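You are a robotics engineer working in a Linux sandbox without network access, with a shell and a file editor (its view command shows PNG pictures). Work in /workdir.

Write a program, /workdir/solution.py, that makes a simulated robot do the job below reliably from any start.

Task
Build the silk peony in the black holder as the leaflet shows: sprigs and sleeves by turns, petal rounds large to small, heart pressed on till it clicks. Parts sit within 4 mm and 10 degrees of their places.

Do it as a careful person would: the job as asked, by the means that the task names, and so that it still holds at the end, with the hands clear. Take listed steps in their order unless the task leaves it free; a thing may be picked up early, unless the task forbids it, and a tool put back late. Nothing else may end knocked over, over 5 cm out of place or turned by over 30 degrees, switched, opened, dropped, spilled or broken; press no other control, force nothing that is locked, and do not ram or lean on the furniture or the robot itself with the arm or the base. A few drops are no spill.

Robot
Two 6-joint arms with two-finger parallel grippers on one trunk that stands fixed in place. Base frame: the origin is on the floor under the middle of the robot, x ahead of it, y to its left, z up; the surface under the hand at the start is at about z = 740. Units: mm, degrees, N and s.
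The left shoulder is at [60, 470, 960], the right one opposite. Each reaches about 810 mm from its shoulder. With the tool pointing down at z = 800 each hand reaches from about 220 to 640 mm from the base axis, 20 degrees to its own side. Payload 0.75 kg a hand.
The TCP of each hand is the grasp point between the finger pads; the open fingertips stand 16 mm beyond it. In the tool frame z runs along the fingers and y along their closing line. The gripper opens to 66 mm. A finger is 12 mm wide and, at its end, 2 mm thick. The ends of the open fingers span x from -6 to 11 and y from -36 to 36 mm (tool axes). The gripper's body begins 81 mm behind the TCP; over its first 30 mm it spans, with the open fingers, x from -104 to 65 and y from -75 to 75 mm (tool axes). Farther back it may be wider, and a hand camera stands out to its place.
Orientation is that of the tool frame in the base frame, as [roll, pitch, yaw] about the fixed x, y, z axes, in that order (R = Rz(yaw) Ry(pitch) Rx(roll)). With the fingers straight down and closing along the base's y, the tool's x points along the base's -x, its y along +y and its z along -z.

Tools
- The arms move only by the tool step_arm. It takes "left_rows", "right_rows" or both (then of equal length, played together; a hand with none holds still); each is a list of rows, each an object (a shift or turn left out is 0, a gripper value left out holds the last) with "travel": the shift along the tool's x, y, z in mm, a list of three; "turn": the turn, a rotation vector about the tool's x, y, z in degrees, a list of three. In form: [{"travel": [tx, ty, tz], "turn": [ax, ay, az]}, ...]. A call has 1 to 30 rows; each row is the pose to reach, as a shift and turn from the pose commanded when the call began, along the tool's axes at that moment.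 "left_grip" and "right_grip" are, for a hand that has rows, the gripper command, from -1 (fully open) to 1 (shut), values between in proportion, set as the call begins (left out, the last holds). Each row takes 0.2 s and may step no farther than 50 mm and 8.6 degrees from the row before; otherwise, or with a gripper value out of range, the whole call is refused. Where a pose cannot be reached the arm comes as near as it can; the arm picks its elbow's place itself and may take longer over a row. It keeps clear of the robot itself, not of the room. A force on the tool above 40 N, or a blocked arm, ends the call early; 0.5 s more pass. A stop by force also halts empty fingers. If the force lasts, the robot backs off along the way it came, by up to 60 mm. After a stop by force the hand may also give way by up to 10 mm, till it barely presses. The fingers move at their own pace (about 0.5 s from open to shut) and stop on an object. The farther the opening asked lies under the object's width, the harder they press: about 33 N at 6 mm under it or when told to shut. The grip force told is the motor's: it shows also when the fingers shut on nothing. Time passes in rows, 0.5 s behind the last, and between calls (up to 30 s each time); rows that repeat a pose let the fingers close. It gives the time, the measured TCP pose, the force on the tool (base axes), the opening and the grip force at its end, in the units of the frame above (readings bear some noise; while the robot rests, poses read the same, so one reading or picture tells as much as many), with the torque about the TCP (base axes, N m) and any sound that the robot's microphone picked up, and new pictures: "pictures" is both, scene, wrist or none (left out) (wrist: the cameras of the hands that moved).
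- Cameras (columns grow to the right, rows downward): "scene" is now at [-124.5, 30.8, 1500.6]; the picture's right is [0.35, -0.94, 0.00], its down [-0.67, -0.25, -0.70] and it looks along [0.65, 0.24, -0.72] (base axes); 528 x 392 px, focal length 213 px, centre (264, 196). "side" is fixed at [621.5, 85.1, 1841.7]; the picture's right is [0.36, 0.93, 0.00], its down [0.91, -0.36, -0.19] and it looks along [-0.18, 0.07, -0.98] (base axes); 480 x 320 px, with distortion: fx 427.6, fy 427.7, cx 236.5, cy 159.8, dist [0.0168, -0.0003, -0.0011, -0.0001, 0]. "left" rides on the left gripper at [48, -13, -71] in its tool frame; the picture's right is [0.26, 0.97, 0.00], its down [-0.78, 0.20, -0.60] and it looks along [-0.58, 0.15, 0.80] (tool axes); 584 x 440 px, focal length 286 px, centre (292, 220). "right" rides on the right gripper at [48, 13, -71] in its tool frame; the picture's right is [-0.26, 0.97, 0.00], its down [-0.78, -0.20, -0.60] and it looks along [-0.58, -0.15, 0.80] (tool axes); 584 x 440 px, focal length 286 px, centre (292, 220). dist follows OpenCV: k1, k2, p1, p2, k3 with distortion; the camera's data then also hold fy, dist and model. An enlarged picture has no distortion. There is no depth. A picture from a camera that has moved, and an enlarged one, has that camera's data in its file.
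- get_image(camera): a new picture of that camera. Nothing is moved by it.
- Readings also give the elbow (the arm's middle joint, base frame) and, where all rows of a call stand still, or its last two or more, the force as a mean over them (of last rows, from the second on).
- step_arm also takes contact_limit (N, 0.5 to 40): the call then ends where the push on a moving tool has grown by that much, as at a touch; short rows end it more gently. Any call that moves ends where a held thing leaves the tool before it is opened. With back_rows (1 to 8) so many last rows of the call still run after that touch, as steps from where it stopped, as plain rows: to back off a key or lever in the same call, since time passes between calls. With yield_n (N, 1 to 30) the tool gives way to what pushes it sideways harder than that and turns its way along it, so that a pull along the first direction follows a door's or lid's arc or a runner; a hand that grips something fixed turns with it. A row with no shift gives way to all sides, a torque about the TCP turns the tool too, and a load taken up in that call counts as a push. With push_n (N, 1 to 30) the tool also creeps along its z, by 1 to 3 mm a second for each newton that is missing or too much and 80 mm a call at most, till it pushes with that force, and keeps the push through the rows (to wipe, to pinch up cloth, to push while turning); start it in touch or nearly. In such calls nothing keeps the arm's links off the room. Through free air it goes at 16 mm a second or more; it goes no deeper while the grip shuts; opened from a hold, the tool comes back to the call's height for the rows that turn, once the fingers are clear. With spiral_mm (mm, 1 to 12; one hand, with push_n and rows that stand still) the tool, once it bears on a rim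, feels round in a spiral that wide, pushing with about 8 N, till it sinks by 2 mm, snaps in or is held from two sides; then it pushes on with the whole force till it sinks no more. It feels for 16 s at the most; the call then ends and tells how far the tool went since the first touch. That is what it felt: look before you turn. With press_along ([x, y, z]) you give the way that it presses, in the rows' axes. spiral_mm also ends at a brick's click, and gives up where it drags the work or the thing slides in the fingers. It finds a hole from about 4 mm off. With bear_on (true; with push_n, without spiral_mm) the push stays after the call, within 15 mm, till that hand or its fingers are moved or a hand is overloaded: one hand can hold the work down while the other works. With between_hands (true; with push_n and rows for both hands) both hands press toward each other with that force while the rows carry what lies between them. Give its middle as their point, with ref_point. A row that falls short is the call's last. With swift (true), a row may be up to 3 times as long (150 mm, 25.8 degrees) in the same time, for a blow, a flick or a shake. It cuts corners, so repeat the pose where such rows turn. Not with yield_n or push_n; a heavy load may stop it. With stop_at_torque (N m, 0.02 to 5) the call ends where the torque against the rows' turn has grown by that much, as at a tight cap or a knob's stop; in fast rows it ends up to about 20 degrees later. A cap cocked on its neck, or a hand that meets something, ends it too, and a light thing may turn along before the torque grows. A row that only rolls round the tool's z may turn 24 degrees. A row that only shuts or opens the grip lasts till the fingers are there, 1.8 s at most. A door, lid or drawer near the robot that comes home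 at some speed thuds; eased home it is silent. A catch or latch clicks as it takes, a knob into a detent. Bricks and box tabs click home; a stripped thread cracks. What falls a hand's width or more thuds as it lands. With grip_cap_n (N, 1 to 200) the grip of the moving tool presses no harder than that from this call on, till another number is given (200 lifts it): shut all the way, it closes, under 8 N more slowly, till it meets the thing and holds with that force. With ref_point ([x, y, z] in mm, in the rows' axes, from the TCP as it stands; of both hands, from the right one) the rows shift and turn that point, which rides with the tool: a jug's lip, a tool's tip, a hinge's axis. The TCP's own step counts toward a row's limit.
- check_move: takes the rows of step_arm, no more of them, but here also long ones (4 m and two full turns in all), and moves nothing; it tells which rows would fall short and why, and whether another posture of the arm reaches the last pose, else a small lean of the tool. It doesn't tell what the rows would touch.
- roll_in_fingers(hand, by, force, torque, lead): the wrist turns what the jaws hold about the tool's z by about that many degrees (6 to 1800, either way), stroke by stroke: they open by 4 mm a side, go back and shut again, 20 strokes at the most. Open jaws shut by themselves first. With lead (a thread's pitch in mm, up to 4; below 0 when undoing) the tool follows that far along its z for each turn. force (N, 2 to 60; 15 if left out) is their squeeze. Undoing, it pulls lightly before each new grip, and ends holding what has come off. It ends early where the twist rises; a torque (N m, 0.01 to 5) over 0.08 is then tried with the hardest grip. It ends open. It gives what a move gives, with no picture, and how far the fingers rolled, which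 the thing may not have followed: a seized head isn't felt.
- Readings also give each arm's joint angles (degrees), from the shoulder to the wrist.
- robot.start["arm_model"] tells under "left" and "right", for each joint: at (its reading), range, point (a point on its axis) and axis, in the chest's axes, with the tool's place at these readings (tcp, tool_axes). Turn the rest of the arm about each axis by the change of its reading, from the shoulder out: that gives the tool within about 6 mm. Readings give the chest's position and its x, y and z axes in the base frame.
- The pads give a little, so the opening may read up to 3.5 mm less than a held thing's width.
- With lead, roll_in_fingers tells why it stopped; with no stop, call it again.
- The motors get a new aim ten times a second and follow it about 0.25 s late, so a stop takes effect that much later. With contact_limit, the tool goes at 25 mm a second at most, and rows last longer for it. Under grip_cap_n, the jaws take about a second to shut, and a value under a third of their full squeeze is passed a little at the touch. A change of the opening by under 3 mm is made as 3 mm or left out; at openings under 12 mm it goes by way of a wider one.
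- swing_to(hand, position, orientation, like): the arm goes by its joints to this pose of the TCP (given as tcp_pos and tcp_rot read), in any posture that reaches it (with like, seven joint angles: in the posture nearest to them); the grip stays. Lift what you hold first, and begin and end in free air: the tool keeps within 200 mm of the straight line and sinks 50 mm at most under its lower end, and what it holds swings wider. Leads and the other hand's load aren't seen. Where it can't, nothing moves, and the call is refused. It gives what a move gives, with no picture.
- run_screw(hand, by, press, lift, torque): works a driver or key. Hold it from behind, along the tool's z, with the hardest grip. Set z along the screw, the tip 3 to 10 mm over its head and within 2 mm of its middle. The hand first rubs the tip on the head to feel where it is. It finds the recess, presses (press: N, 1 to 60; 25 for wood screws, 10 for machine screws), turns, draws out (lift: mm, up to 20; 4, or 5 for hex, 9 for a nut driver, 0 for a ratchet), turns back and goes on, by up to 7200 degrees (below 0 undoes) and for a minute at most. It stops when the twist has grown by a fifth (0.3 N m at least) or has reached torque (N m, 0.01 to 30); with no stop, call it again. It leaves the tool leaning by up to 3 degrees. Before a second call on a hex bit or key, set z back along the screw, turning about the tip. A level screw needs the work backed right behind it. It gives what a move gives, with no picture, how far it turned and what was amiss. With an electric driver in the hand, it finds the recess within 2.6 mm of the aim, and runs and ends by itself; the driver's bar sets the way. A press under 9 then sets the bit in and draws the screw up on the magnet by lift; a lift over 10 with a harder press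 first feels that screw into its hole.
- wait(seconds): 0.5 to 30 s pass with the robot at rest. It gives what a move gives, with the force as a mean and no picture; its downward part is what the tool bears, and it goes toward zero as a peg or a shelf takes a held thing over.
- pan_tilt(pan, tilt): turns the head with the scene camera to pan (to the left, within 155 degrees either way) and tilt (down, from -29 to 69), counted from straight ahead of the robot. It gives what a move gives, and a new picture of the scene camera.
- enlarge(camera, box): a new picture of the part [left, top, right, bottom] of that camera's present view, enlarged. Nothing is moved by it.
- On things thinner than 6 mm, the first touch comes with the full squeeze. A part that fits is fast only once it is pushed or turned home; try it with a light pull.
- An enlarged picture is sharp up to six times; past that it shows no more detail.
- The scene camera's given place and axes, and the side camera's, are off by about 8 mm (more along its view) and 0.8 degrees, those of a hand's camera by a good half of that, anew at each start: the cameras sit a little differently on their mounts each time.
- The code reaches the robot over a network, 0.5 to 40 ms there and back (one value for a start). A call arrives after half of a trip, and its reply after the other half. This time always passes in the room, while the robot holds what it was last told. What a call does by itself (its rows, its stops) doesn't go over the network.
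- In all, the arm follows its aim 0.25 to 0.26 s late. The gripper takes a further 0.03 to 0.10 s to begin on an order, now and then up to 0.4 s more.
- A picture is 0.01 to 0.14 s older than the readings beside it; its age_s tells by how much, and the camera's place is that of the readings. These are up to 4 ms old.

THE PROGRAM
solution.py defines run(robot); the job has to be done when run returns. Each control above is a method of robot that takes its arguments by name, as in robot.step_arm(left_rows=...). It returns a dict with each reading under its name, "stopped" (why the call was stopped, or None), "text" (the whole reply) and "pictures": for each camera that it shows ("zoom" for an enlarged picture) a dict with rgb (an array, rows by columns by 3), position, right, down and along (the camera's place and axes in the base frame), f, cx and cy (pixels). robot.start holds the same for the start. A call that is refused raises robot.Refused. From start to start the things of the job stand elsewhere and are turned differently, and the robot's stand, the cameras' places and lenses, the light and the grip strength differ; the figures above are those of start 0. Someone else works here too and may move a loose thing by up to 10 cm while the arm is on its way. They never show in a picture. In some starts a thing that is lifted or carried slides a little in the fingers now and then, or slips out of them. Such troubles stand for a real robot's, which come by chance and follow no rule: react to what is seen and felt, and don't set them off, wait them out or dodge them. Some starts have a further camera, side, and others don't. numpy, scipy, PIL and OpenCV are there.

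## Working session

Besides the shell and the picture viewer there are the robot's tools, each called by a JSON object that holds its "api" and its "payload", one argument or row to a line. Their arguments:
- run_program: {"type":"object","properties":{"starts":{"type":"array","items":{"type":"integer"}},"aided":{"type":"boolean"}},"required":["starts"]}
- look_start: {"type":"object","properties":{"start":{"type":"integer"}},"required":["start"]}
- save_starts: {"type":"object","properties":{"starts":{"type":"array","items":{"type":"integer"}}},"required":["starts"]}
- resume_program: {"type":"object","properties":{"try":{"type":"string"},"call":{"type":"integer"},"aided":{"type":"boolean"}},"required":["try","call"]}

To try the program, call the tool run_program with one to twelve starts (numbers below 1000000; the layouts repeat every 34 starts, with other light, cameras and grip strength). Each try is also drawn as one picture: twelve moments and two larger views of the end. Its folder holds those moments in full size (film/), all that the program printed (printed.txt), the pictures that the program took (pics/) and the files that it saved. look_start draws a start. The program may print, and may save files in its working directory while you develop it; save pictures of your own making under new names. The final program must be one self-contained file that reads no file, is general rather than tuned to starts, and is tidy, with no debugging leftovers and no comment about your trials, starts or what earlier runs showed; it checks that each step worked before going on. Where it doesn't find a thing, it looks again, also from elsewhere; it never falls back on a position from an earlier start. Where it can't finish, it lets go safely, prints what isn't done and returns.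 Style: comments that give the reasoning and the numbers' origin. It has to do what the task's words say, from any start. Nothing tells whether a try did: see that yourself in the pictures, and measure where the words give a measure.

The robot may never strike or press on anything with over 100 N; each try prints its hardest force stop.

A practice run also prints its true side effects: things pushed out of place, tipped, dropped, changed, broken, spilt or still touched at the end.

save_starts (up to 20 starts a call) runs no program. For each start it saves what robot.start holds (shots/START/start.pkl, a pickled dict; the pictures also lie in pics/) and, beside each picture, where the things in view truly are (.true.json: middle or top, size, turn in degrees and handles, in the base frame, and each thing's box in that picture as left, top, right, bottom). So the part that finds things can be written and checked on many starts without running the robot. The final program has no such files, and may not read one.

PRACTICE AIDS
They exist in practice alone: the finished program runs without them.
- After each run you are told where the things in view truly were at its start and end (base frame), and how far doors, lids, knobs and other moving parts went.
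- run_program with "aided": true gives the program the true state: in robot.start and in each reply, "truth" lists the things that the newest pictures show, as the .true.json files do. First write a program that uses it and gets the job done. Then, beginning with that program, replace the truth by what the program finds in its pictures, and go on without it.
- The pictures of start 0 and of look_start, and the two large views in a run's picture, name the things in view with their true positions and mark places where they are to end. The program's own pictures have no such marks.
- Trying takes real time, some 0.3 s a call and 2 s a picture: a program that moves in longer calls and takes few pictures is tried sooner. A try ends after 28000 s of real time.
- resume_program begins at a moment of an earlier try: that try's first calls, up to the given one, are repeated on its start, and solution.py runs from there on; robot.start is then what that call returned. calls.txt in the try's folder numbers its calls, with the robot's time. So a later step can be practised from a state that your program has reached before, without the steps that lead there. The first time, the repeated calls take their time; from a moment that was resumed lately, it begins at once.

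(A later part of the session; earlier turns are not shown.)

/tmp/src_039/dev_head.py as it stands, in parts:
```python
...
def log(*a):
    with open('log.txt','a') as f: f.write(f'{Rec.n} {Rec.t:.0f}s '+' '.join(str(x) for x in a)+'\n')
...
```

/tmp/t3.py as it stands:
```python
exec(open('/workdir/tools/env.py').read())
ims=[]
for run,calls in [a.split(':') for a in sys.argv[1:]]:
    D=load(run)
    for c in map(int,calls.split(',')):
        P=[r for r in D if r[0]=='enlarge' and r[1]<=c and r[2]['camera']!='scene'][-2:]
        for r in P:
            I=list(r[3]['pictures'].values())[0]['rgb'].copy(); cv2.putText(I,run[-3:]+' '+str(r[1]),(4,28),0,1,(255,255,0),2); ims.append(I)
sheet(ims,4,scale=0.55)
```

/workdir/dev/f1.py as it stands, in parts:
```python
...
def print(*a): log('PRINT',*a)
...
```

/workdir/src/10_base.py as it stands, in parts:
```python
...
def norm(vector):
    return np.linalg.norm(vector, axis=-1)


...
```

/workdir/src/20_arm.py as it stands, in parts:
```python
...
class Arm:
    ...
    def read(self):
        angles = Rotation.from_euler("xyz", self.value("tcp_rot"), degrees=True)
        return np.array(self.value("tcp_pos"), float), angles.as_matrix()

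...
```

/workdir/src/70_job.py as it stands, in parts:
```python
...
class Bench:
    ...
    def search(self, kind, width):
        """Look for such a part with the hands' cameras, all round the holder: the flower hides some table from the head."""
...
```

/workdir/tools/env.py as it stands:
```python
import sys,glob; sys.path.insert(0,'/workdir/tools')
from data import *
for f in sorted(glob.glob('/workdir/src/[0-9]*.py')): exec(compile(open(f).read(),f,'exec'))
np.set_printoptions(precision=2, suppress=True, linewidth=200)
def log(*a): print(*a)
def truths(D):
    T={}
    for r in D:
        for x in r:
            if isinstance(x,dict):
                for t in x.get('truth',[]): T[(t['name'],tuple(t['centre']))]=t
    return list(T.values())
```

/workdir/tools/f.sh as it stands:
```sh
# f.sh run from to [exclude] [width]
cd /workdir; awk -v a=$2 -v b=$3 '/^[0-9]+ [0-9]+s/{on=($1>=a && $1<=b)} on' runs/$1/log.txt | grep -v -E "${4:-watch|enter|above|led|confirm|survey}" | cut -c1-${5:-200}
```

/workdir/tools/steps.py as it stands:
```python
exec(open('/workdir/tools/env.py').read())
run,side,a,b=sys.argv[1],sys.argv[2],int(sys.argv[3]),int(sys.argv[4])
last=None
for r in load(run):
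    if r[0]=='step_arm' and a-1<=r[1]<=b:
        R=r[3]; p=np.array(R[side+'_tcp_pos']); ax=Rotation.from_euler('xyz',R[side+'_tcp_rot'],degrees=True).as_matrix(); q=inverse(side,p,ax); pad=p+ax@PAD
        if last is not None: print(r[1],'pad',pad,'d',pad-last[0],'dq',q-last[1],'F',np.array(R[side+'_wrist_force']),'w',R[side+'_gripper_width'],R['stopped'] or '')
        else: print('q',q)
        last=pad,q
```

View /workdir/runs/056_start154/film.png

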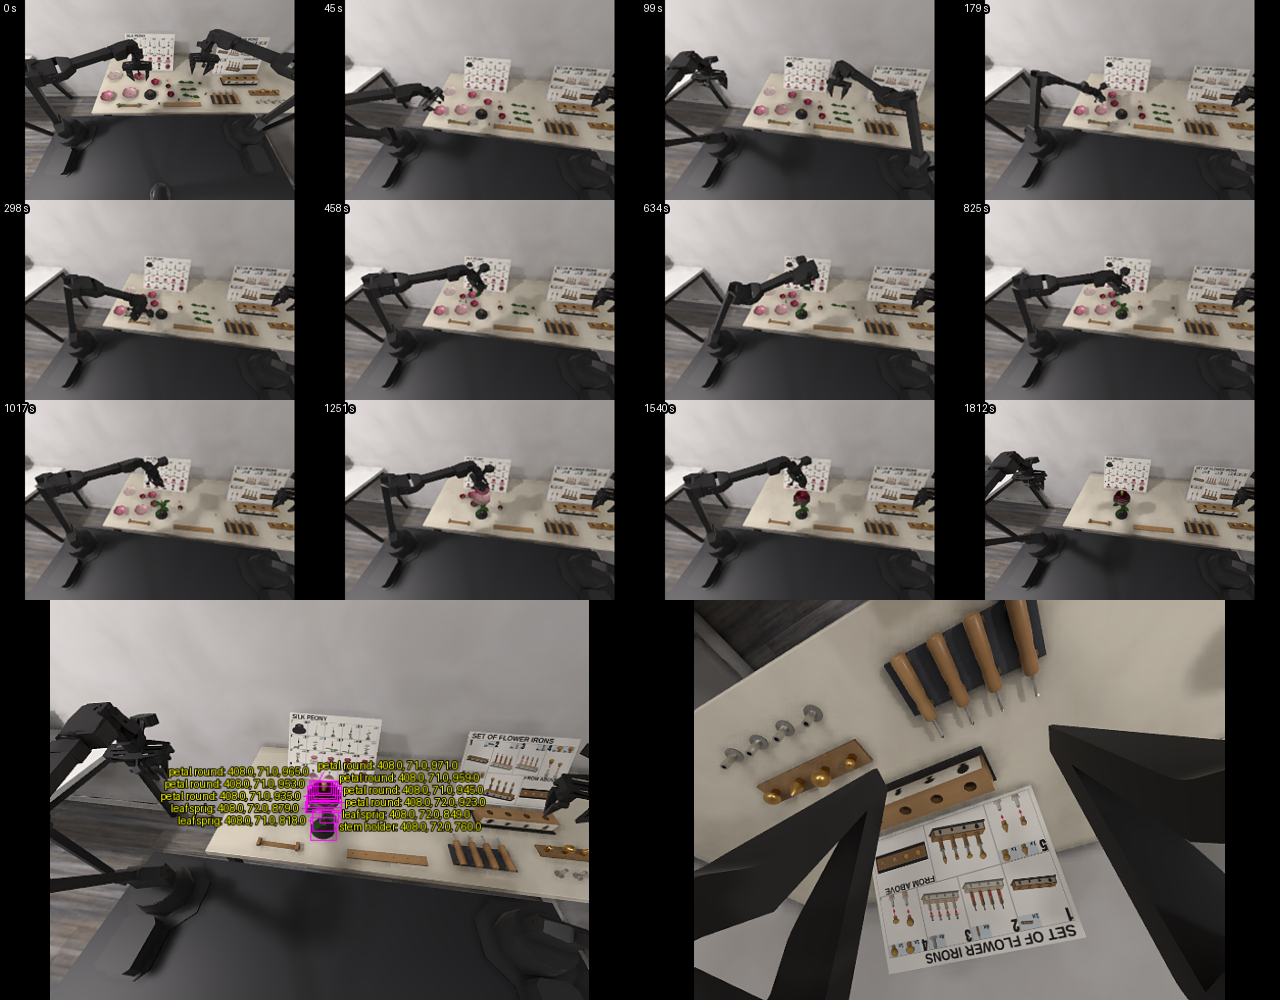

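```bash
cd /workdir; grep -H -E "left the tool|did not stay|was not gripped" runs/0[3-5]*/log.txt | cut -c1-170; python3 tools/steps.py 056_start183 left 930 943; python3 /tmp/t3.py 056_start183:852,883,913,940; sh tools/f.sh 056_start183 835 851 "XXX" 220
```

```text
runs/031_start21/log.txt:212 301s TROUBLE the calyx did not stay in the fingers
runs/035_start5/log.txt:510 698s TROUBLE the sleeve was not gripped
runs/042_start1/log.txt:934 1292s TROUBLE the 56 mm petal round was not gripped
runs/042_start22/log.txt:345 467s TROUBLE the sprig was not gripped
runs/042_start31/log.txt:288 421s TROUBLE the sprig was not gripped
runs/050_start100/log.txt:85 142s TROUBLE the 70 mm petal round was not gripped
runs/050_start100/log.txt:944 1359s TROUBLE the 70 mm petal round was not gripped
runs/050_start100/log.txt:974 1388s TROUBLE the 70 mm petal round was not gripped
runs/050_start100/log.txt:1004 1418s TROUBLE the 70 mm petal round was not gripped
runs/050_start100/log.txt:1031 1445s TROUBLE the 70 mm petal round was not gripped
runs/050_start100/log.txt:1045 1454s PRINT Not finished: the 70 mm petal round was not gripped. Still to go on: 70 mm petal round, 56 mm petal round, 42 mm petal round, s
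runs/050_start68/log.txt:993 1352s TROUBLE the 70 mm petal round was not gripped
runs/050_start70/log.txt:523 737s TROUBLE the heart was not gripped
runs/050_start89/log.txt:158 230s TROUBLE the 70 mm petal round was not gripped
runs/050_start96/log.txt:376 528s TROUBLE the sprig was not gripped
runs/050_start99/log.txt:82 137s TROUBLE the stem was not gripped
runs/051_start106/log.txt:423 635s TROUBLE the sleeve was not gripped
runs/051_start106/log.txt:927 1293s TROUBLE the 84 mm petal round did not stay in the fingers
runs/051_start110/log.txt:830 1159s TROUBLE the 84 mm petal round was not gripped
runs/051_start111/log.txt:194 285s TROUBLE the sprig was not gripped
runs/051_start111/log.txt:774 1046s TROUBLE the 122 mm petal round was not gripped
runs/051_start130/log.txt:307 440s TROUBLE the calyx was not gripped
runs/054_start130/log.txt:<run_path>.Trouble: the left arm stopped short: stopped in row 1 (left hand): the held thing left the tool; the commanded pose is now the measur
runs/055_start143/log.txt:135 207s TROUBLE the left arm stopped short: stopped in row 4 (left hand): the held thing left the tool; the commanded pose is now the measured 
runs/055_start148/log.txt:466 653s TROUBLE the sprig was not gripped
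runs/055_start153/log.txt:1020 1464s TROUBLE the stamen was not gripped
runs/055_start153/log.txt:1050 1499s TROUBLE the stamen was not gripped
runs/055_start153/log.txt:1083 1536s TROUBLE the stamen was not gripped
runs/056_start183/log.txt:852 1218s TROUBLE the 70 mm petal round was not gripped
runs/056_start183/log.txt:883 1249s TROUBLE the 70 mm petal round was not gripped
runs/056_start183/log.txt:942 1322s TROUBLE the left arm stopped short: stopped in row 23 (left hand): the held thing left the tool; the commanded pose is now the measure
q [ 60.96  38.6   91.95 -25.02  23.39  37.85]
931 pad [361.88  -2.77 764.46] d [-0.11 -1.37 -8.41] dq [ 0.11  1.24 -0.45 -0.84 -0.57  0.91] F [-4.4  9.3  5.5] w 21.4 
932 pad [360.78  -5.78 756.06] d [-1.1  -3.01 -8.4 ] dq [ 0.04  1.26 -0.47  0.36 -1.07 -0.35] F [-5.5  8.7  3.7] w 21.4 
933 pad [364.86  -7.29 751.26] d [ 4.09 -1.51 -4.8 ] dq [-0.37  1.07 -1.02  0.43 -0.2  -0.63] F [-6.1  8.7  4.6] w 21.4 
934 pad [365.28  -8.16 750.37] d [ 0.41 -0.86 -0.89] dq [-0.03  0.18 -0.06 -0.11 -0.37  0.  ] F [-2.9  4.3  4.1] w 21.4 
935 pad [365.93  -9.05 747.8 ] d [ 0.65 -0.9  -2.57] dq [ 0.    0.39  0.02 -1.05 -0.71  1.32] F [ 0.9 -1.4  4. ] w 21.4 
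936 pad [366.07  -8.89 747.32] d [ 0.14  0.16 -0.48] dq [-0.    0.01  0.2  -0.62 -0.34  0.61] F [ 1.4 -2.5  4.1] w 21.2 
937 pad [366.14  -8.97 746.75] d [ 0.07 -0.08 -0.57] dq [ 0.02  0.    0.34 -1.11 -0.63  1.03] F [ 4.2 -6.8  7. ] w 20.9 
938 pad [366.08  -8.82 746.89] d [-0.06  0.15  0.14] dq [-0.08 -0.18  0.59 -0.79 -0.96  0.75] F [  6.  -12.5   6.2] w 20.9 
939 pad [365.81  -8.4  747.01] d [-0.27  0.42  0.12] dq [-0.01 -0.15  0.44 -0.83 -0.54  1.  ] F [  6.9 -11.6   6.6] w 20.9 
940 pad [365.05  -7.12 746.21] d [-0.76  1.28 -0.81] dq [ 0.1  -0.04  0.26 -0.82  0.09  0.65] F [ 3.2 -7.   5.1] w 11.9 
941 pad [353.03  12.35 797.89] d [-12.02  19.47  51.68] dq [ 0.1  -8.97  3.69  9.04  7.51 -9.21] F [ 5.4 -8.5 -5. ] w 11.7 
942 pad [ 521.67   52.88 1043.63] d [168.64  40.53 245.74] dq [-18.67   2.12 -52.96  21.17  46.04 -35.63] F [ 9.1 -8.3  6.4] w 0.0 stopped in row 23 (left hand): the held thing left the tool; the commanded pose is now the measured one
943 pad [ 521.55   52.6  1041.82] d [-0.11 -0.28 -1.81] dq [ 0.05  0.03  0.26 -0.08 -0.19  0.16] F [ 1.  -0.7 -0.8] w 22.0 
835 1199s confirm ('round', 84) 12.5
835 1199s relocate 70 mm petal round right [563.19 -64.63 747.51] [379.  -21.  747.5] -231.1455191568857
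836 1201s travel right [ 27.93  55.11  43.26  19.96  64.54 135.44] 1
841 1208s inspect 70 mm petal round [563.46 -64.5  747.87] [0.26 0.13 0.36] 0.14794598384970184
851 1218s down [-0.95 -2.24 -1.24] [ 1.02 -0.72 -0.2 ] [1.7 3.5 5.1 4.  4.7 4.7 6.3 6.6 5.6 7.1]
```

View /workdir/view/a.png

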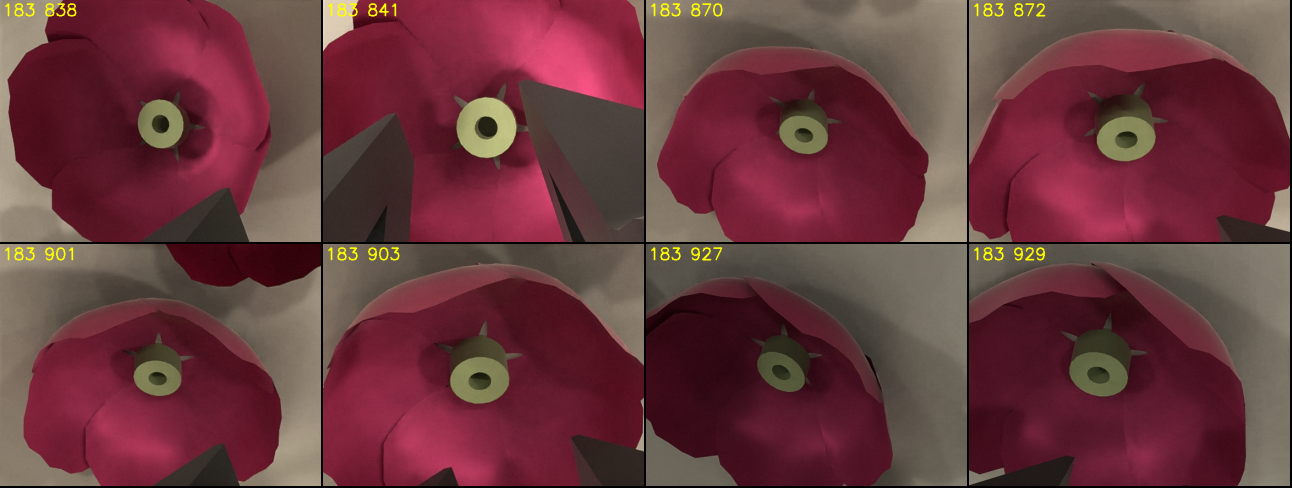

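```bash
cd /workdir; cat > /tmp/g70.py <<'E'
import glob,re,sys,numpy as np
W=sys.argv[1]
rows=[]
for d in sorted(glob.glob('/workdir/runs/05[0156]_*')):
    L=open(d+'/log.txt').read().split('\n'); side=None
    for i,l in enumerate(L):
        m=re.search(r'travel (\w+)',l)
        if m: side=m[1]
        m=re.search(rf'gripped {W}[a-z ]* ([\d.]+) (\S+) (-?\d+) ',l)
        if m:
            dn=re.search(r'down \[([^\]]*)\] \[([^\]]*)\] \[([^\]]*)\]',L[i-1]); miss=np.array(dn[1].split(),float); rot=np.array(dn[2].split(),float)
            yaw=np.radians(float(m[2])); h=np.array([np.cos(yaw),np.sin(yaw)])
            nxt=[x for x in L[i+1:i+14] if ' sight ' in x]; end=re.search(r'end \[([^\]]*)\]',nxt[0])[1] if nxt else ''
            rows.append((int(m[3]),f"{d[-12:]} {l.split()[0]:>5} {side:5} tilt {m[3]:>3} w {m[1]:>4} along {miss[:2]@h:5.1f} side {miss[1]*h[0]-miss[0]*h[1]:5.1f} z {miss[2]:5.1f} rot {np.linalg.norm(rot):.1f} n {len(dn[3].split()):2} end {end}"))
for r in sorted(rows): print(r[1])
E
python3 /tmp/g70.py 70
```

```text
051_start106  1086 left  tilt -25 w 12.0 along   1.0 side  -1.2 z  -2.8 rot 2.4 n 10 end -1.12  0.6  -0.07
051_start111  1098 left  tilt -25 w 12.2 along   0.5 side  -0.5 z  -1.2 rot 1.7 n  7 end -3.21 -0.57  0.36
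055_start148   884 left  tilt -25 w 12.2 along  -1.3 side   0.7 z  -2.3 rot 2.8 n  8 end -1.97 -3.41  1.42
055_start149   866 right tilt -25 w 11.8 along   2.1 side  -1.8 z  -1.9 rot 1.8 n 10 end 
055_start152   956 left  tilt -25 w 11.8 along  -0.1 side  -1.0 z  -1.8 rot 0.4 n  9 end -1.16 -1.07  0.79
056_start154   969 left  tilt -25 w 12.2 along  -0.3 side   1.4 z  -2.8 rot 3.0 n  7 end -2.97 -2.91  0.17
056_start155   882 left  tilt -25 w 12.2 along   0.3 side   1.1 z  -2.8 rot 2.6 n  9 end -2.05 -4.67  0.17
056_start158   971 left  tilt -25 w 11.7 along   1.4 side   1.3 z  -2.0 rot 0.4 n  8 end -0.52 -1.17 -0.13
056_start160   850 left  tilt -25 w 12.2 along   0.8 side  -0.5 z  -2.1 rot 0.3 n  7 end  0.02 -1.56  1.09
056_start170   908 left  tilt -25 w 11.7 along   0.7 side  -1.4 z  -2.1 rot 0.6 n  7 end 
056_start183   852 right tilt -25 w  0.0 along   2.4 side  -0.1 z  -1.2 rot 1.3 n 10 end 
/050_start70   924 right tilt  18 w 11.8 along   1.1 side   0.3 z   0.4 rot 0.3 n  6 end -3.96  3.57  0.22
051_start103   866 left  tilt  18 w 11.6 along   0.3 side   0.4 z  -0.6 rot 0.3 n  6 end  1.53 -3.06 -0.43
051_start105   818 left  tilt  18 w 12.2 along   1.1 side   0.5 z  -0.4 rot 0.4 n  6 end  0.59  0.24 -1.11
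051_start110   924 left  tilt  18 w 11.8 along  -0.8 side  -0.7 z  -0.4 rot 0.2 n  6 end 0.77 0.26 0.03
051_start116   137 right tilt  18 w 11.9 along  -0.1 side   0.8 z   0.0 rot 0.2 n  6 end 
051_start116   164 left  tilt  18 w 12.2 along  -0.7 side   0.4 z   0.1 rot 1.4 n 10 end 
051_start133   860 right tilt  18 w 11.9 along  -1.0 side   0.4 z  -0.5 rot 0.3 n  6 end 
055_start138   974 right tilt  18 w 11.7 along   0.2 side   0.0 z  -0.5 rot 0.3 n  7 end 
055_start141   869 left  tilt  18 w 12.1 along  -2.2 side   0.3 z  -0.7 rot 1.5 n 10 end  4.8  -2.33  2.49
055_start142   946 left  tilt  18 w 11.6 along  -1.0 side  -0.4 z  -1.1 rot 0.9 n 10 end 2.02 0.94 3.12
055_start147   138 left  tilt  18 w 12.2 along  -2.4 side  -0.7 z  -0.4 rot 1.1 n 10 end 
055_start148   108 left  tilt  18 w 12.2 along  -1.1 side  -0.6 z  -0.0 rot 0.6 n 10 end 
056_start157   908 left  tilt  18 w 12.2 along  -0.2 side   0.1 z  -0.7 rot 0.8 n  7 end  1.14 -0.66  0.34
056_start160   130 left  tilt  18 w 12.5 along  -0.3 side  -1.2 z   0.5 rot 0.4 n  8 end 
056_start162   878 left  tilt  18 w 11.9 along  -0.5 side   1.1 z  -0.5 rot 0.8 n  7 end 0.79 0.06 0.04
056_start163  1010 left  tilt  18 w 11.9 along  -0.5 side  -0.1 z  -0.7 rot 0.6 n  9 end  2.86 -0.81  1.35
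056_start170   980 left  tilt  18 w 12.3 along  -0.0 side   0.5 z   0.4 rot 0.4 n  7 end  2.82 -0.67 -1.01
051_start103   841 right tilt  24 w 11.9 along  -1.0 side  -0.3 z  -0.4 rot 0.5 n  6 end 
051_start111   105 left  tilt  24 w 12.2 along  -0.4 side   0.4 z   0.1 rot 0.6 n  7 end 
051_start122   829 right tilt  24 w 12.2 along   0.6 side   0.4 z  -0.8 rot 0.6 n  6 end 
051_start122   855 left  tilt  24 w 11.7 along  -0.8 side   0.5 z  -0.4 rot 0.4 n  7 end -0.79 -0.51  0.16
055_start141   841 right tilt  24 w 11.8 along  -0.4 side  -0.9 z  -0.7 rot 1.3 n 10 end 
055_start146   915 right tilt  24 w 11.8 along  -1.0 side  -0.4 z  -0.5 rot 1.0 n  9 end 
055_start153   830 right tilt  24 w 12.6 along  -3.0 side   0.4 z  -1.2 rot 1.9 n 10 end 
056_start154    85 left  tilt  24 w 12.2 along  -0.4 side  -0.3 z  -1.0 rot 1.9 n 10 end 
056_start158   129 left  tilt  24 w 11.7 along  -0.3 side   0.4 z  -0.2 rot 1.5 n  9 end 
056_start159   864 left  tilt  24 w 12.6 along  -0.6 side   0.3 z  -0.5 rot 0.6 n  7 end  1.17 -1.73  0.36
056_start183   913 right tilt  24 w 11.7 along  -0.4 side   0.0 z  -0.8 rot 0.9 n  9 end 
056_start185   852 left  tilt  24 w 12.2 along   0.8 side  -0.0 z  -0.6 rot 0.4 n  6 end  0.2  -0.2   0.28
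056_start187   827 right tilt  24 w 12.2 along  -0.2 side   0.9 z  -0.0 rot 0.6 n  7 end 
/050_start77   113 left  tilt  30 w 12.2 along  -0.3 side  -0.5 z   0.4 rot 0.7 n 10 end 
/050_start89   184 left  tilt  30 w 11.5 along  -0.2 side  -0.6 z  -0.4 rot 0.2 n  7 end  0.98 -0.5   0.06
/050_start89   983 left  tilt  30 w 12.4 along   0.5 side  -1.2 z  -1.1 rot 2.2 n  6 end -1.07 -1.34  0.66
/050_start90   140 left  tilt  30 w 11.7 along  -2.0 side  -0.4 z  -0.5 rot 1.1 n 10 end  0.02 -0.67  0.79
050_start100   114 right tilt  30 w 11.8 along   0.4 side  -0.2 z  -0.6 rot 1.7 n 10 end -0.14  0.12 -0.11
051_start106  1057 right tilt  30 w 12.0 along  -0.6 side   0.4 z  -0.7 rot 1.3 n  8 end 
051_start110   900 right tilt  30 w 12.2 along  -0.0 side  -0.3 z  -0.7 rot 0.5 n  6 end 
051_start116  1008 left  tilt  30 w 12.6 along  -2.2 side  -0.8 z  -1.0 rot 0.8 n 10 end 0.18 1.36 0.45
051_start127   963 right tilt  30 w 11.7 along   0.5 side   0.2 z  -0.1 rot 0.0 n  7 end 
051_start127   991 left  tilt  30 w 12.1 along  -2.4 side   0.0 z  -0.6 rot 1.3 n 10 end -2.2   2.7   0.04
051_start130   850 right tilt  30 w 12.1 along  -0.6 side  -1.1 z  -0.1 rot 1.8 n 10 end 
051_start130   877 left  tilt  30 w 12.4 along  -0.3 side   0.3 z  -0.0 rot 0.1 n  7 end -2.53  0.04  1.79
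051_start133   887 left  tilt  30 w 12.2 along  -1.6 side  -0.8 z  -1.6 rot 1.9 n 10 end -3.05  2.22 -0.34
055_start136   108 left  tilt  30 w 12.0 along  -2.2 side  -0.7 z  -0.9 rot 0.7 n 10 end 
055_start138  1001 left  tilt  30 w 12.1 along  -2.4 side  -0.1 z  -0.7 rot 0.9 n 10 end -0.24  1.71  0.39
055_start142   914 right tilt  30 w 11.6 along  -0.0 side   0.2 z  -0.7 rot 1.2 n 10 end 
055_start143   984 right tilt  30 w 12.2 along  -0.9 side   0.5 z  -1.1 rot 2.0 n 10 end 
055_start143  1012 left  tilt  30 w 12.5 along  -0.7 side   1.3 z  -1.4 rot 1.9 n 10 end -2.07  0.77  0.7 
055_start146   942 left  tilt  30 w 11.8 along  -0.9 side   0.2 z  -0.1 rot 0.4 n  9 end -2.    1.27 -0.35
055_start147   110 right tilt  30 w 12.4 along  -0.2 side   0.4 z  -0.5 rot 1.4 n 10 end 
055_start147  1022 left  tilt  30 w 11.6 along  -1.0 side  -0.0 z  -0.8 rot 0.2 n  8 end -0.7   1.01  0.7 
055_start149   894 left  tilt  30 w 12.5 along  -2.5 side   0.0 z  -0.5 rot 0.4 n 10 end -0.64  0.51  0.33
055_start152   929 right tilt  30 w 11.6 along  -2.6 side  -0.7 z  -0.1 rot 1.5 n 10 end 
055_start153   858 left  tilt  30 w 12.6 along  -2.2 side  -1.0 z  -0.7 rot 1.1 n 10 end -1.83  1.09  0.22
056_start155   157 left  tilt  30 w 12.2 along  -1.3 side  -0.5 z  -1.3 rot 1.1 n 10 end 
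056_start157   160 left  tilt  30 w 12.4 along  -1.6 side  -1.3 z  -1.1 rot 1.0 n 10 end 
056_start159   839 right tilt  30 w 11.9 along  -1.7 side  -1.1 z  -0.8 rot 0.8 n 10 end 
056_start162   854 right tilt  30 w 11.9 along  -0.4 side   0.2 z  -0.8 rot 0.2 n  7 end 
056_start163    85 left  tilt  30 w 11.9 along  -0.7 side  -1.2 z  -0.8 rot 1.0 n 10 end 
056_start170   104 left  tilt  30 w 12.3 along  -2.2 side  -1.3 z  -1.8 rot 2.2 n 10 end 
056_start183   883 right tilt  30 w  0.0 along  -2.9 side   0.2 z  -0.7 rot 1.4 n 10 end 
056_start183   940 left  tilt  30 w 11.9 along  -1.6 side   0.1 z  -1.6 rot 2.3 n 10 end 
056_start185   828 right tilt  30 w 11.5 along  -1.8 side   1.0 z  -0.7 rot 0.7 n 10 end 
056_start187   851 left  tilt  30 w 12.6 along  -0.5 side   0.5 z  -0.1 rot 0.4 n  6 end -1.12  0.79 -0.78
/050_start70   952 left  tilt  34 w 11.5 along  -2.0 side  -1.9 z  -1.0 rot 1.4 n 10 end -3.96  3.57  0.22
/050_start89   158 left  tilt  34 w  0.0 along  -2.1 side   0.4 z  -0.6 rot 0.8 n 10 end 
050_start100   974 left  tilt  34 w  0.0 along  -2.6 side  -0.8 z  -1.1 rot 1.2 n 10 end 
050_start100  1004 left  tilt  34 w  0.0 along  -1.1 side  -0.9 z  -1.2 rot 1.5 n 10 end 
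050_start100    85 right tilt  37 w  0.0 along  -1.5 side   0.3 z  -2.1 rot 2.5 n 10 end 
050_start100   944 left  tilt  37 w  0.0 along  -1.9 side   0.7 z  -2.3 rot 2.6 n 10 end 
050_start100  1031 left  tilt  37 w  0.0 along  -4.1 side  -1.3 z  -3.8 rot 1.4 n  7 end 
/050_start68   993 right tilt  40 w  0.0 along  -1.3 side   0.7 z  -3.4 rot 3.3 n 10 end 1.5  0.96 3.55
/050_start68  1022 left  tilt  40 w 12.4 along  -3.8 side   0.8 z  -4.6 rot 2.3 n  8 end 1.5  0.96 3.55
/050_start90   920 left  tilt  40 w 12.3 along  -2.8 side   0.7 z  -2.9 rot 0.9 n  7 end  2.15 -0.3   2.15
```

```bash
cd /workdir; python3 /tmp/g70.py 84 | cut -c1-110; sh tools/f.sh 051_start106 915 935 "XXX" 200;  sh tools/f.sh 055_start143 125 140 "XXX" 200; python3 tools/steps.py 051_start106 left 924 928;  python3 tools/steps.py 055_start143 left 132 137
```

```text
/050_start68   935 left  tilt  18 w 12.4 along  -2.1 side  -0.4 z  -1.0 rot 1.2 n 10 end 0.95 0.1  1.34
/050_start89   906 left  tilt  18 w 12.4 along  -0.2 side   0.1 z   0.2 rot 0.4 n  7 end -0.14 -1.89  0.56
051_start103   796 left  tilt  18 w 11.6 along   0.1 side  -0.8 z   1.5 rot 0.1 n  8 end  0.9  -2.63 -0.5 
051_start105   768 left  tilt  18 w 12.2 along  -0.3 side  -0.3 z  -0.5 rot 0.5 n  6 end  1.9   0.13 -0.66
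051_start106   926 left  tilt  18 w 11.8 along  -0.1 side  -0.1 z   0.2 rot 0.2 n  7 end 
051_start106  1008 left  tilt  18 w 12.0 along  -0.4 side   0.3 z   0.1 rot 0.5 n  7 end  1.52 -0.8  -0.81
055_start141   793 left  tilt  18 w 12.4 along  -0.2 side   0.1 z  -0.4 rot 0.3 n  7 end  2.97 -2.06  2.12
055_start142   859 left  tilt  18 w 12.0 along   0.2 side  -0.0 z  -0.8 rot 0.4 n  6 end  2.5  -0.94  2.24
055_start148   835 left  tilt  18 w 12.2 along  -1.2 side   0.0 z   0.1 rot 1.2 n  9 end -0.63 -1.62  0.8 
055_start152   879 left  tilt  18 w 12.5 along  -2.1 side  -0.3 z   0.3 rot 0.8 n 10 end  1.12 -1.12  0.76
056_start154   917 left  tilt  18 w 12.2 along  -0.8 side   0.3 z  -0.8 rot 0.7 n  8 end  0.26 -2.12 -1.4 
056_start155   823 left  tilt  18 w 11.9 along  -3.3 side  -0.4 z  -0.9 rot 1.3 n 10 end  2.15 -2.53  0.16
056_start157   859 left  tilt  18 w 12.4 along  -2.7 side  -0.6 z  -0.5 rot 1.2 n 10 end  0.71 -0.38  0.46
056_start160   801 left  tilt  18 w 11.9 along   0.4 side  -1.6 z   0.8 rot 1.0 n 10 end  3.59 -2.63 -0.04
056_start162   806 left  tilt  18 w 11.6 along  -0.1 side  -0.8 z  -0.4 rot 0.2 n  6 end  1.5  -0.2  -0.15
056_start163   951 left  tilt  18 w 12.2 along  -0.1 side  -1.8 z  -0.9 rot 2.5 n 10 end  3.35 -2.47  0.94
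056_start170   858 left  tilt  18 w 12.3 along  -1.7 side  -1.0 z  -0.4 rot 1.5 n 10 end 1.25 0.52 0.09
/050_start90    85 left  tilt  24 w 12.2 along  -1.0 side  -0.4 z  -1.1 rot 1.4 n 10 end 
051_start110   830 left  tilt  24 w  0.0 along  -0.7 side  -3.9 z -15.4 rot 2.0 n  4 end 
051_start111   949 left  tilt  24 w 12.2 along  -1.1 side  -0.3 z   0.3 rot 1.1 n  9 end  0.76 -1.94  1.34
051_start122   781 left  tilt  24 w 11.7 along  -1.2 side  -0.0 z   0.4 rot 0.4 n  9 end -0.46 -0.8  -4.29
056_start158   912 left  tilt  24 w 11.9 along  -0.7 side   0.1 z  -0.4 rot 0.3 n  7 end  2.07 -0.14 -0.14
056_start159   779 left  tilt  24 w 12.2 along  -0.1 side  -0.3 z   0.4 rot 0.2 n  7 end  1.8  -2.12  0.1 
056_start185   779 left  tilt  24 w 11.8 along  -0.1 side  -0.5 z  -0.3 rot 0.7 n  6 end  0.52 -0.9  -0.36
051_start110   858 left  tilt  30 w 12.4 along  -0.0 side  -0.9 z  -0.6 rot 0.8 n  7 end  1.28 -0.75  0.59
051_start127   909 left  tilt  30 w 11.7 along  -1.1 side  -0.2 z  -0.6 rot 0.3 n  7 end  0.24 -0.6   1.12
055_start138   930 left  tilt  30 w 11.7 along  -0.9 side   0.0 z  -0.6 rot 0.4 n  7 end  1.61  0.47 -0.27
055_start143    82 left  tilt  30 w 12.0 along  -0.7 side  -1.0 z   0.4 rot 0.6 n  7 end 
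055_start146   858 left  tilt  30 w 12.4 along  -1.0 side  -0.2 z  -0.1 rot 0.9 n  8 end  0.51 -0.31  0.44
055_start147   964 left  tilt  30 w 12.4 along  -2.3 side   0.5 z  -0.7 rot 1.0 n 10 end  1.19 -2.53  0.79
055_start149   811 left  tilt  30 w 12.2 along   0.4 side  -0.6 z  -0.6 rot 0.5 n  6 end  1.07 -0.76  0.29
056_start158    82 left  tilt  30 w 12.1 along  -0.7 side  -0.3 z  -0.4 rot 0.3 n  7 end 
056_start183   801 left  tilt  30 w 12.2 along  -1.0 side   0.0 z  -0.2 rot 0.8 n  8 end  0.67 -2.38  0.55
/050_start70   877 left  tilt  34 w 12.2 along  -1.1 side  -0.5 z  -0.8 rot 1.6 n 10 end -0.36  0.33  0.63
/050_start90   875 left  tilt  34 w 12.2 along  -0.5 side  -0.2 z  -0.8 rot 1.7 n 10 end -0.14  1.45  0.66
050_start100   864 left  tilt  34 w 11.8 along  -0.7 side  -0.4 z  -0.7 rot 0.4 n  7 end -0.48  0.12  0.15
051_start116   954 left  tilt  34 w 11.9 along  -2.5 side  -0.7 z  -1.1 rot 1.3 n 10 end 1.8  0.64 1.38
051_start130   806 left  tilt  34 w 11.6 along   0.6 side  -0.3 z  -0.8 rot 0.7 n  6 end  0.47 -2.36  0.54
051_start133   820 left  tilt  34 w 11.9 along  -0.8 side  -0.8 z  -0.6 rot 0.2 n  7 end -0.04 -0.26 -0.74
055_start143   932 left  tilt  34 w 12.2 along  -0.1 side  -0.3 z  -0.5 rot 0.4 n  7 end -1.55 -0.83  0.81
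055_start153   779 left  tilt  34 w 11.8 along  -0.3 side  -0.5 z  -0.7 rot 0.5 n  7 end -0.42  0.15 -0.28
056_start187   773 left  tilt  34 w 11.8 along  -2.3 side   0.0 z  -0.9 rot 1.5 n 10 end  0.17 -0.27 -2.1 
918 1284s inspect 84 mm petal round [602.53 213.64 747.68] [1.01 0.78 0.18] 0.015688638820549224
925 1291s down [-0.11 -0.1   0.22] [ 0.17 -0.03  0.06] [4.8 2.5 3.4 3.7 4.8 4.5 4.5]
926 1292s gripped 84 mm petal round 11.8 -25.400651872427396 18 [-0.31  0.   -0.95] [ 6.28  0.   18.65]
927 1293s TROUBLE the 84 mm petal round did not stay in the fingers
932 1298s travel left [-10.01 -30.28 114.91  -3.27  84.06  -6.15] 1
934 1302s confirm ('round', 98) 13.0
126 197s inspect 56 mm petal round [ 382.58 -130.64  747.86] [-0.31  0.57  0.36] 0.19471923837356814
133 203s down [-0.77  0.27  0.02] [-0.35 -0.03  0.3 ] [3.  4.5 4.  3.2 4.  3.6 3.5]
134 205s gripped 56 mm petal round 53.2 -61.761456358630106 30 [-0.51 -0.   -0.86] [15.48 -0.   24.16]
135 207s TROUBLE the left arm stopped short: stopped in row 4 (left hand): the held thing left the tool; the commanded pose is now the measured one
139 211s travel left [-11.8  -30.66 115.47  -0.12  81.93   0.14] 1
q [27.01 52.38 66.41 -3.46 42.33 -4.45]
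924 pad [604.13 203.92 746.88] d [ 2.33 -0.16  0.42] dq [ 0.03  0.19 -0.37 -0.51 -0.15  0.34] F [-14.5   7.5   4.5] w 21.4 
925 pad [602.81 202.34 744.68] d [-1.32 -1.58 -2.2 ] dq [ 0.22  0.21  0.03 -0.14 -0.12  0.31] F [-12.9   7.5   4.5] w 21.4 
926 pad [603.76 201.27 745.08] d [ 0.95 -1.07  0.41] dq [ 0.01  0.06 -0.13  0.13 -0.21  0.03] F [-2.   1.   2.6] w 11.8 
927 pad [590.56 207.36 789.54] d [-13.2    6.08  44.46] dq [ 0.04 -6.5   3.07  0.44  5.04 -0.47] F [14.8 -8.6 -5.7] w 0.0 
928 pad [588.64 208.43 789.23] d [-1.91  1.08 -0.31] dq [ 0.02 -0.1   0.15 -0.06  0.45  0.02] F [ 6.9 -3.4 -4.8] w 22.1 
q [62.85 64.02 43.33 -1.17 39.14  3.53]
132 pad [ 381.99 -149.78  765.31] d [ 1.11  0.18 -1.09] dq [-0.1   0.15 -0.04  0.08 -0.21 -0.15] F [-3.8  4.8  3.6] w 65.8 
133 pad [ 382.2  -149.81  762.22] d [ 0.21 -0.02 -3.09] dq [-0.02  0.29  0.08 -0.   -0.46 -0.01] F [-1.6  3.2  3.5] w 65.8 
134 pad [ 382.51 -150.23  761.63] d [ 0.31 -0.42 -0.59] dq [-0.01  0.15 -0.16 -0.   -0.1  -0.  ] F [ 3.2 -5.7  3.7] w 53.2 
135 pad [ 376.36 -139.    775.86] d [-6.15 11.23 14.23] dq [ 0.   -4.    4.51  0.16  1.39 -0.09] F [ 4.2 -9.4  0.1] w 49.8 stopped in row 4 (left hand): the held thing left the tool; the commanded pose is now the measured one
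136 pad [ 373.63 -133.86  826.6 ] d [-2.74  5.14 50.74] dq [-0.01 -4.47 -1.85  0.18  8.22 -0.25] F [ 0.7  0.1 -6.2] w 49.8 
```

```bash
cd /workdir; cat tools/pics.py; python3 tools/pics.py 056_start183 4 0.6 any 948-948,958-985 1.3
```

```text
# usage: pics.py run cols scale camera from to [rot]
exec(open('/workdir/tools/env.py').read())
run,cols,sc,cam=sys.argv[1],int(sys.argv[2]),float(sys.argv[3]),sys.argv[4]
sel=set()
for a in sys.argv[5].split(','):
    a=[int(v) for v in a.split('-')]; sel|=set(range(a[0],a[-1]+1))
gain=float(sys.argv[6]) if len(sys.argv)>6 else 1
ims=[]
for r in load(run):
    if r[0] in('enlarge','get_image') and r[1] in sel and cam in('any',r[2]['camera']):
        p=list(r[3]['pictures'].values())[0]; I=p['rgb']
        if p['down'][2]>0.3 and abs(p['along'][2])<.7: I=I[::-1,::-1]
        I=np.clip(I*gain,0,255).astype(np.uint8); cv2.putText(I,str(r[1]),(4,28),0,1,(255,255,0),2); ims.append(I)
sheet(ims,cols,scale=sc); print(len(ims))
15
```

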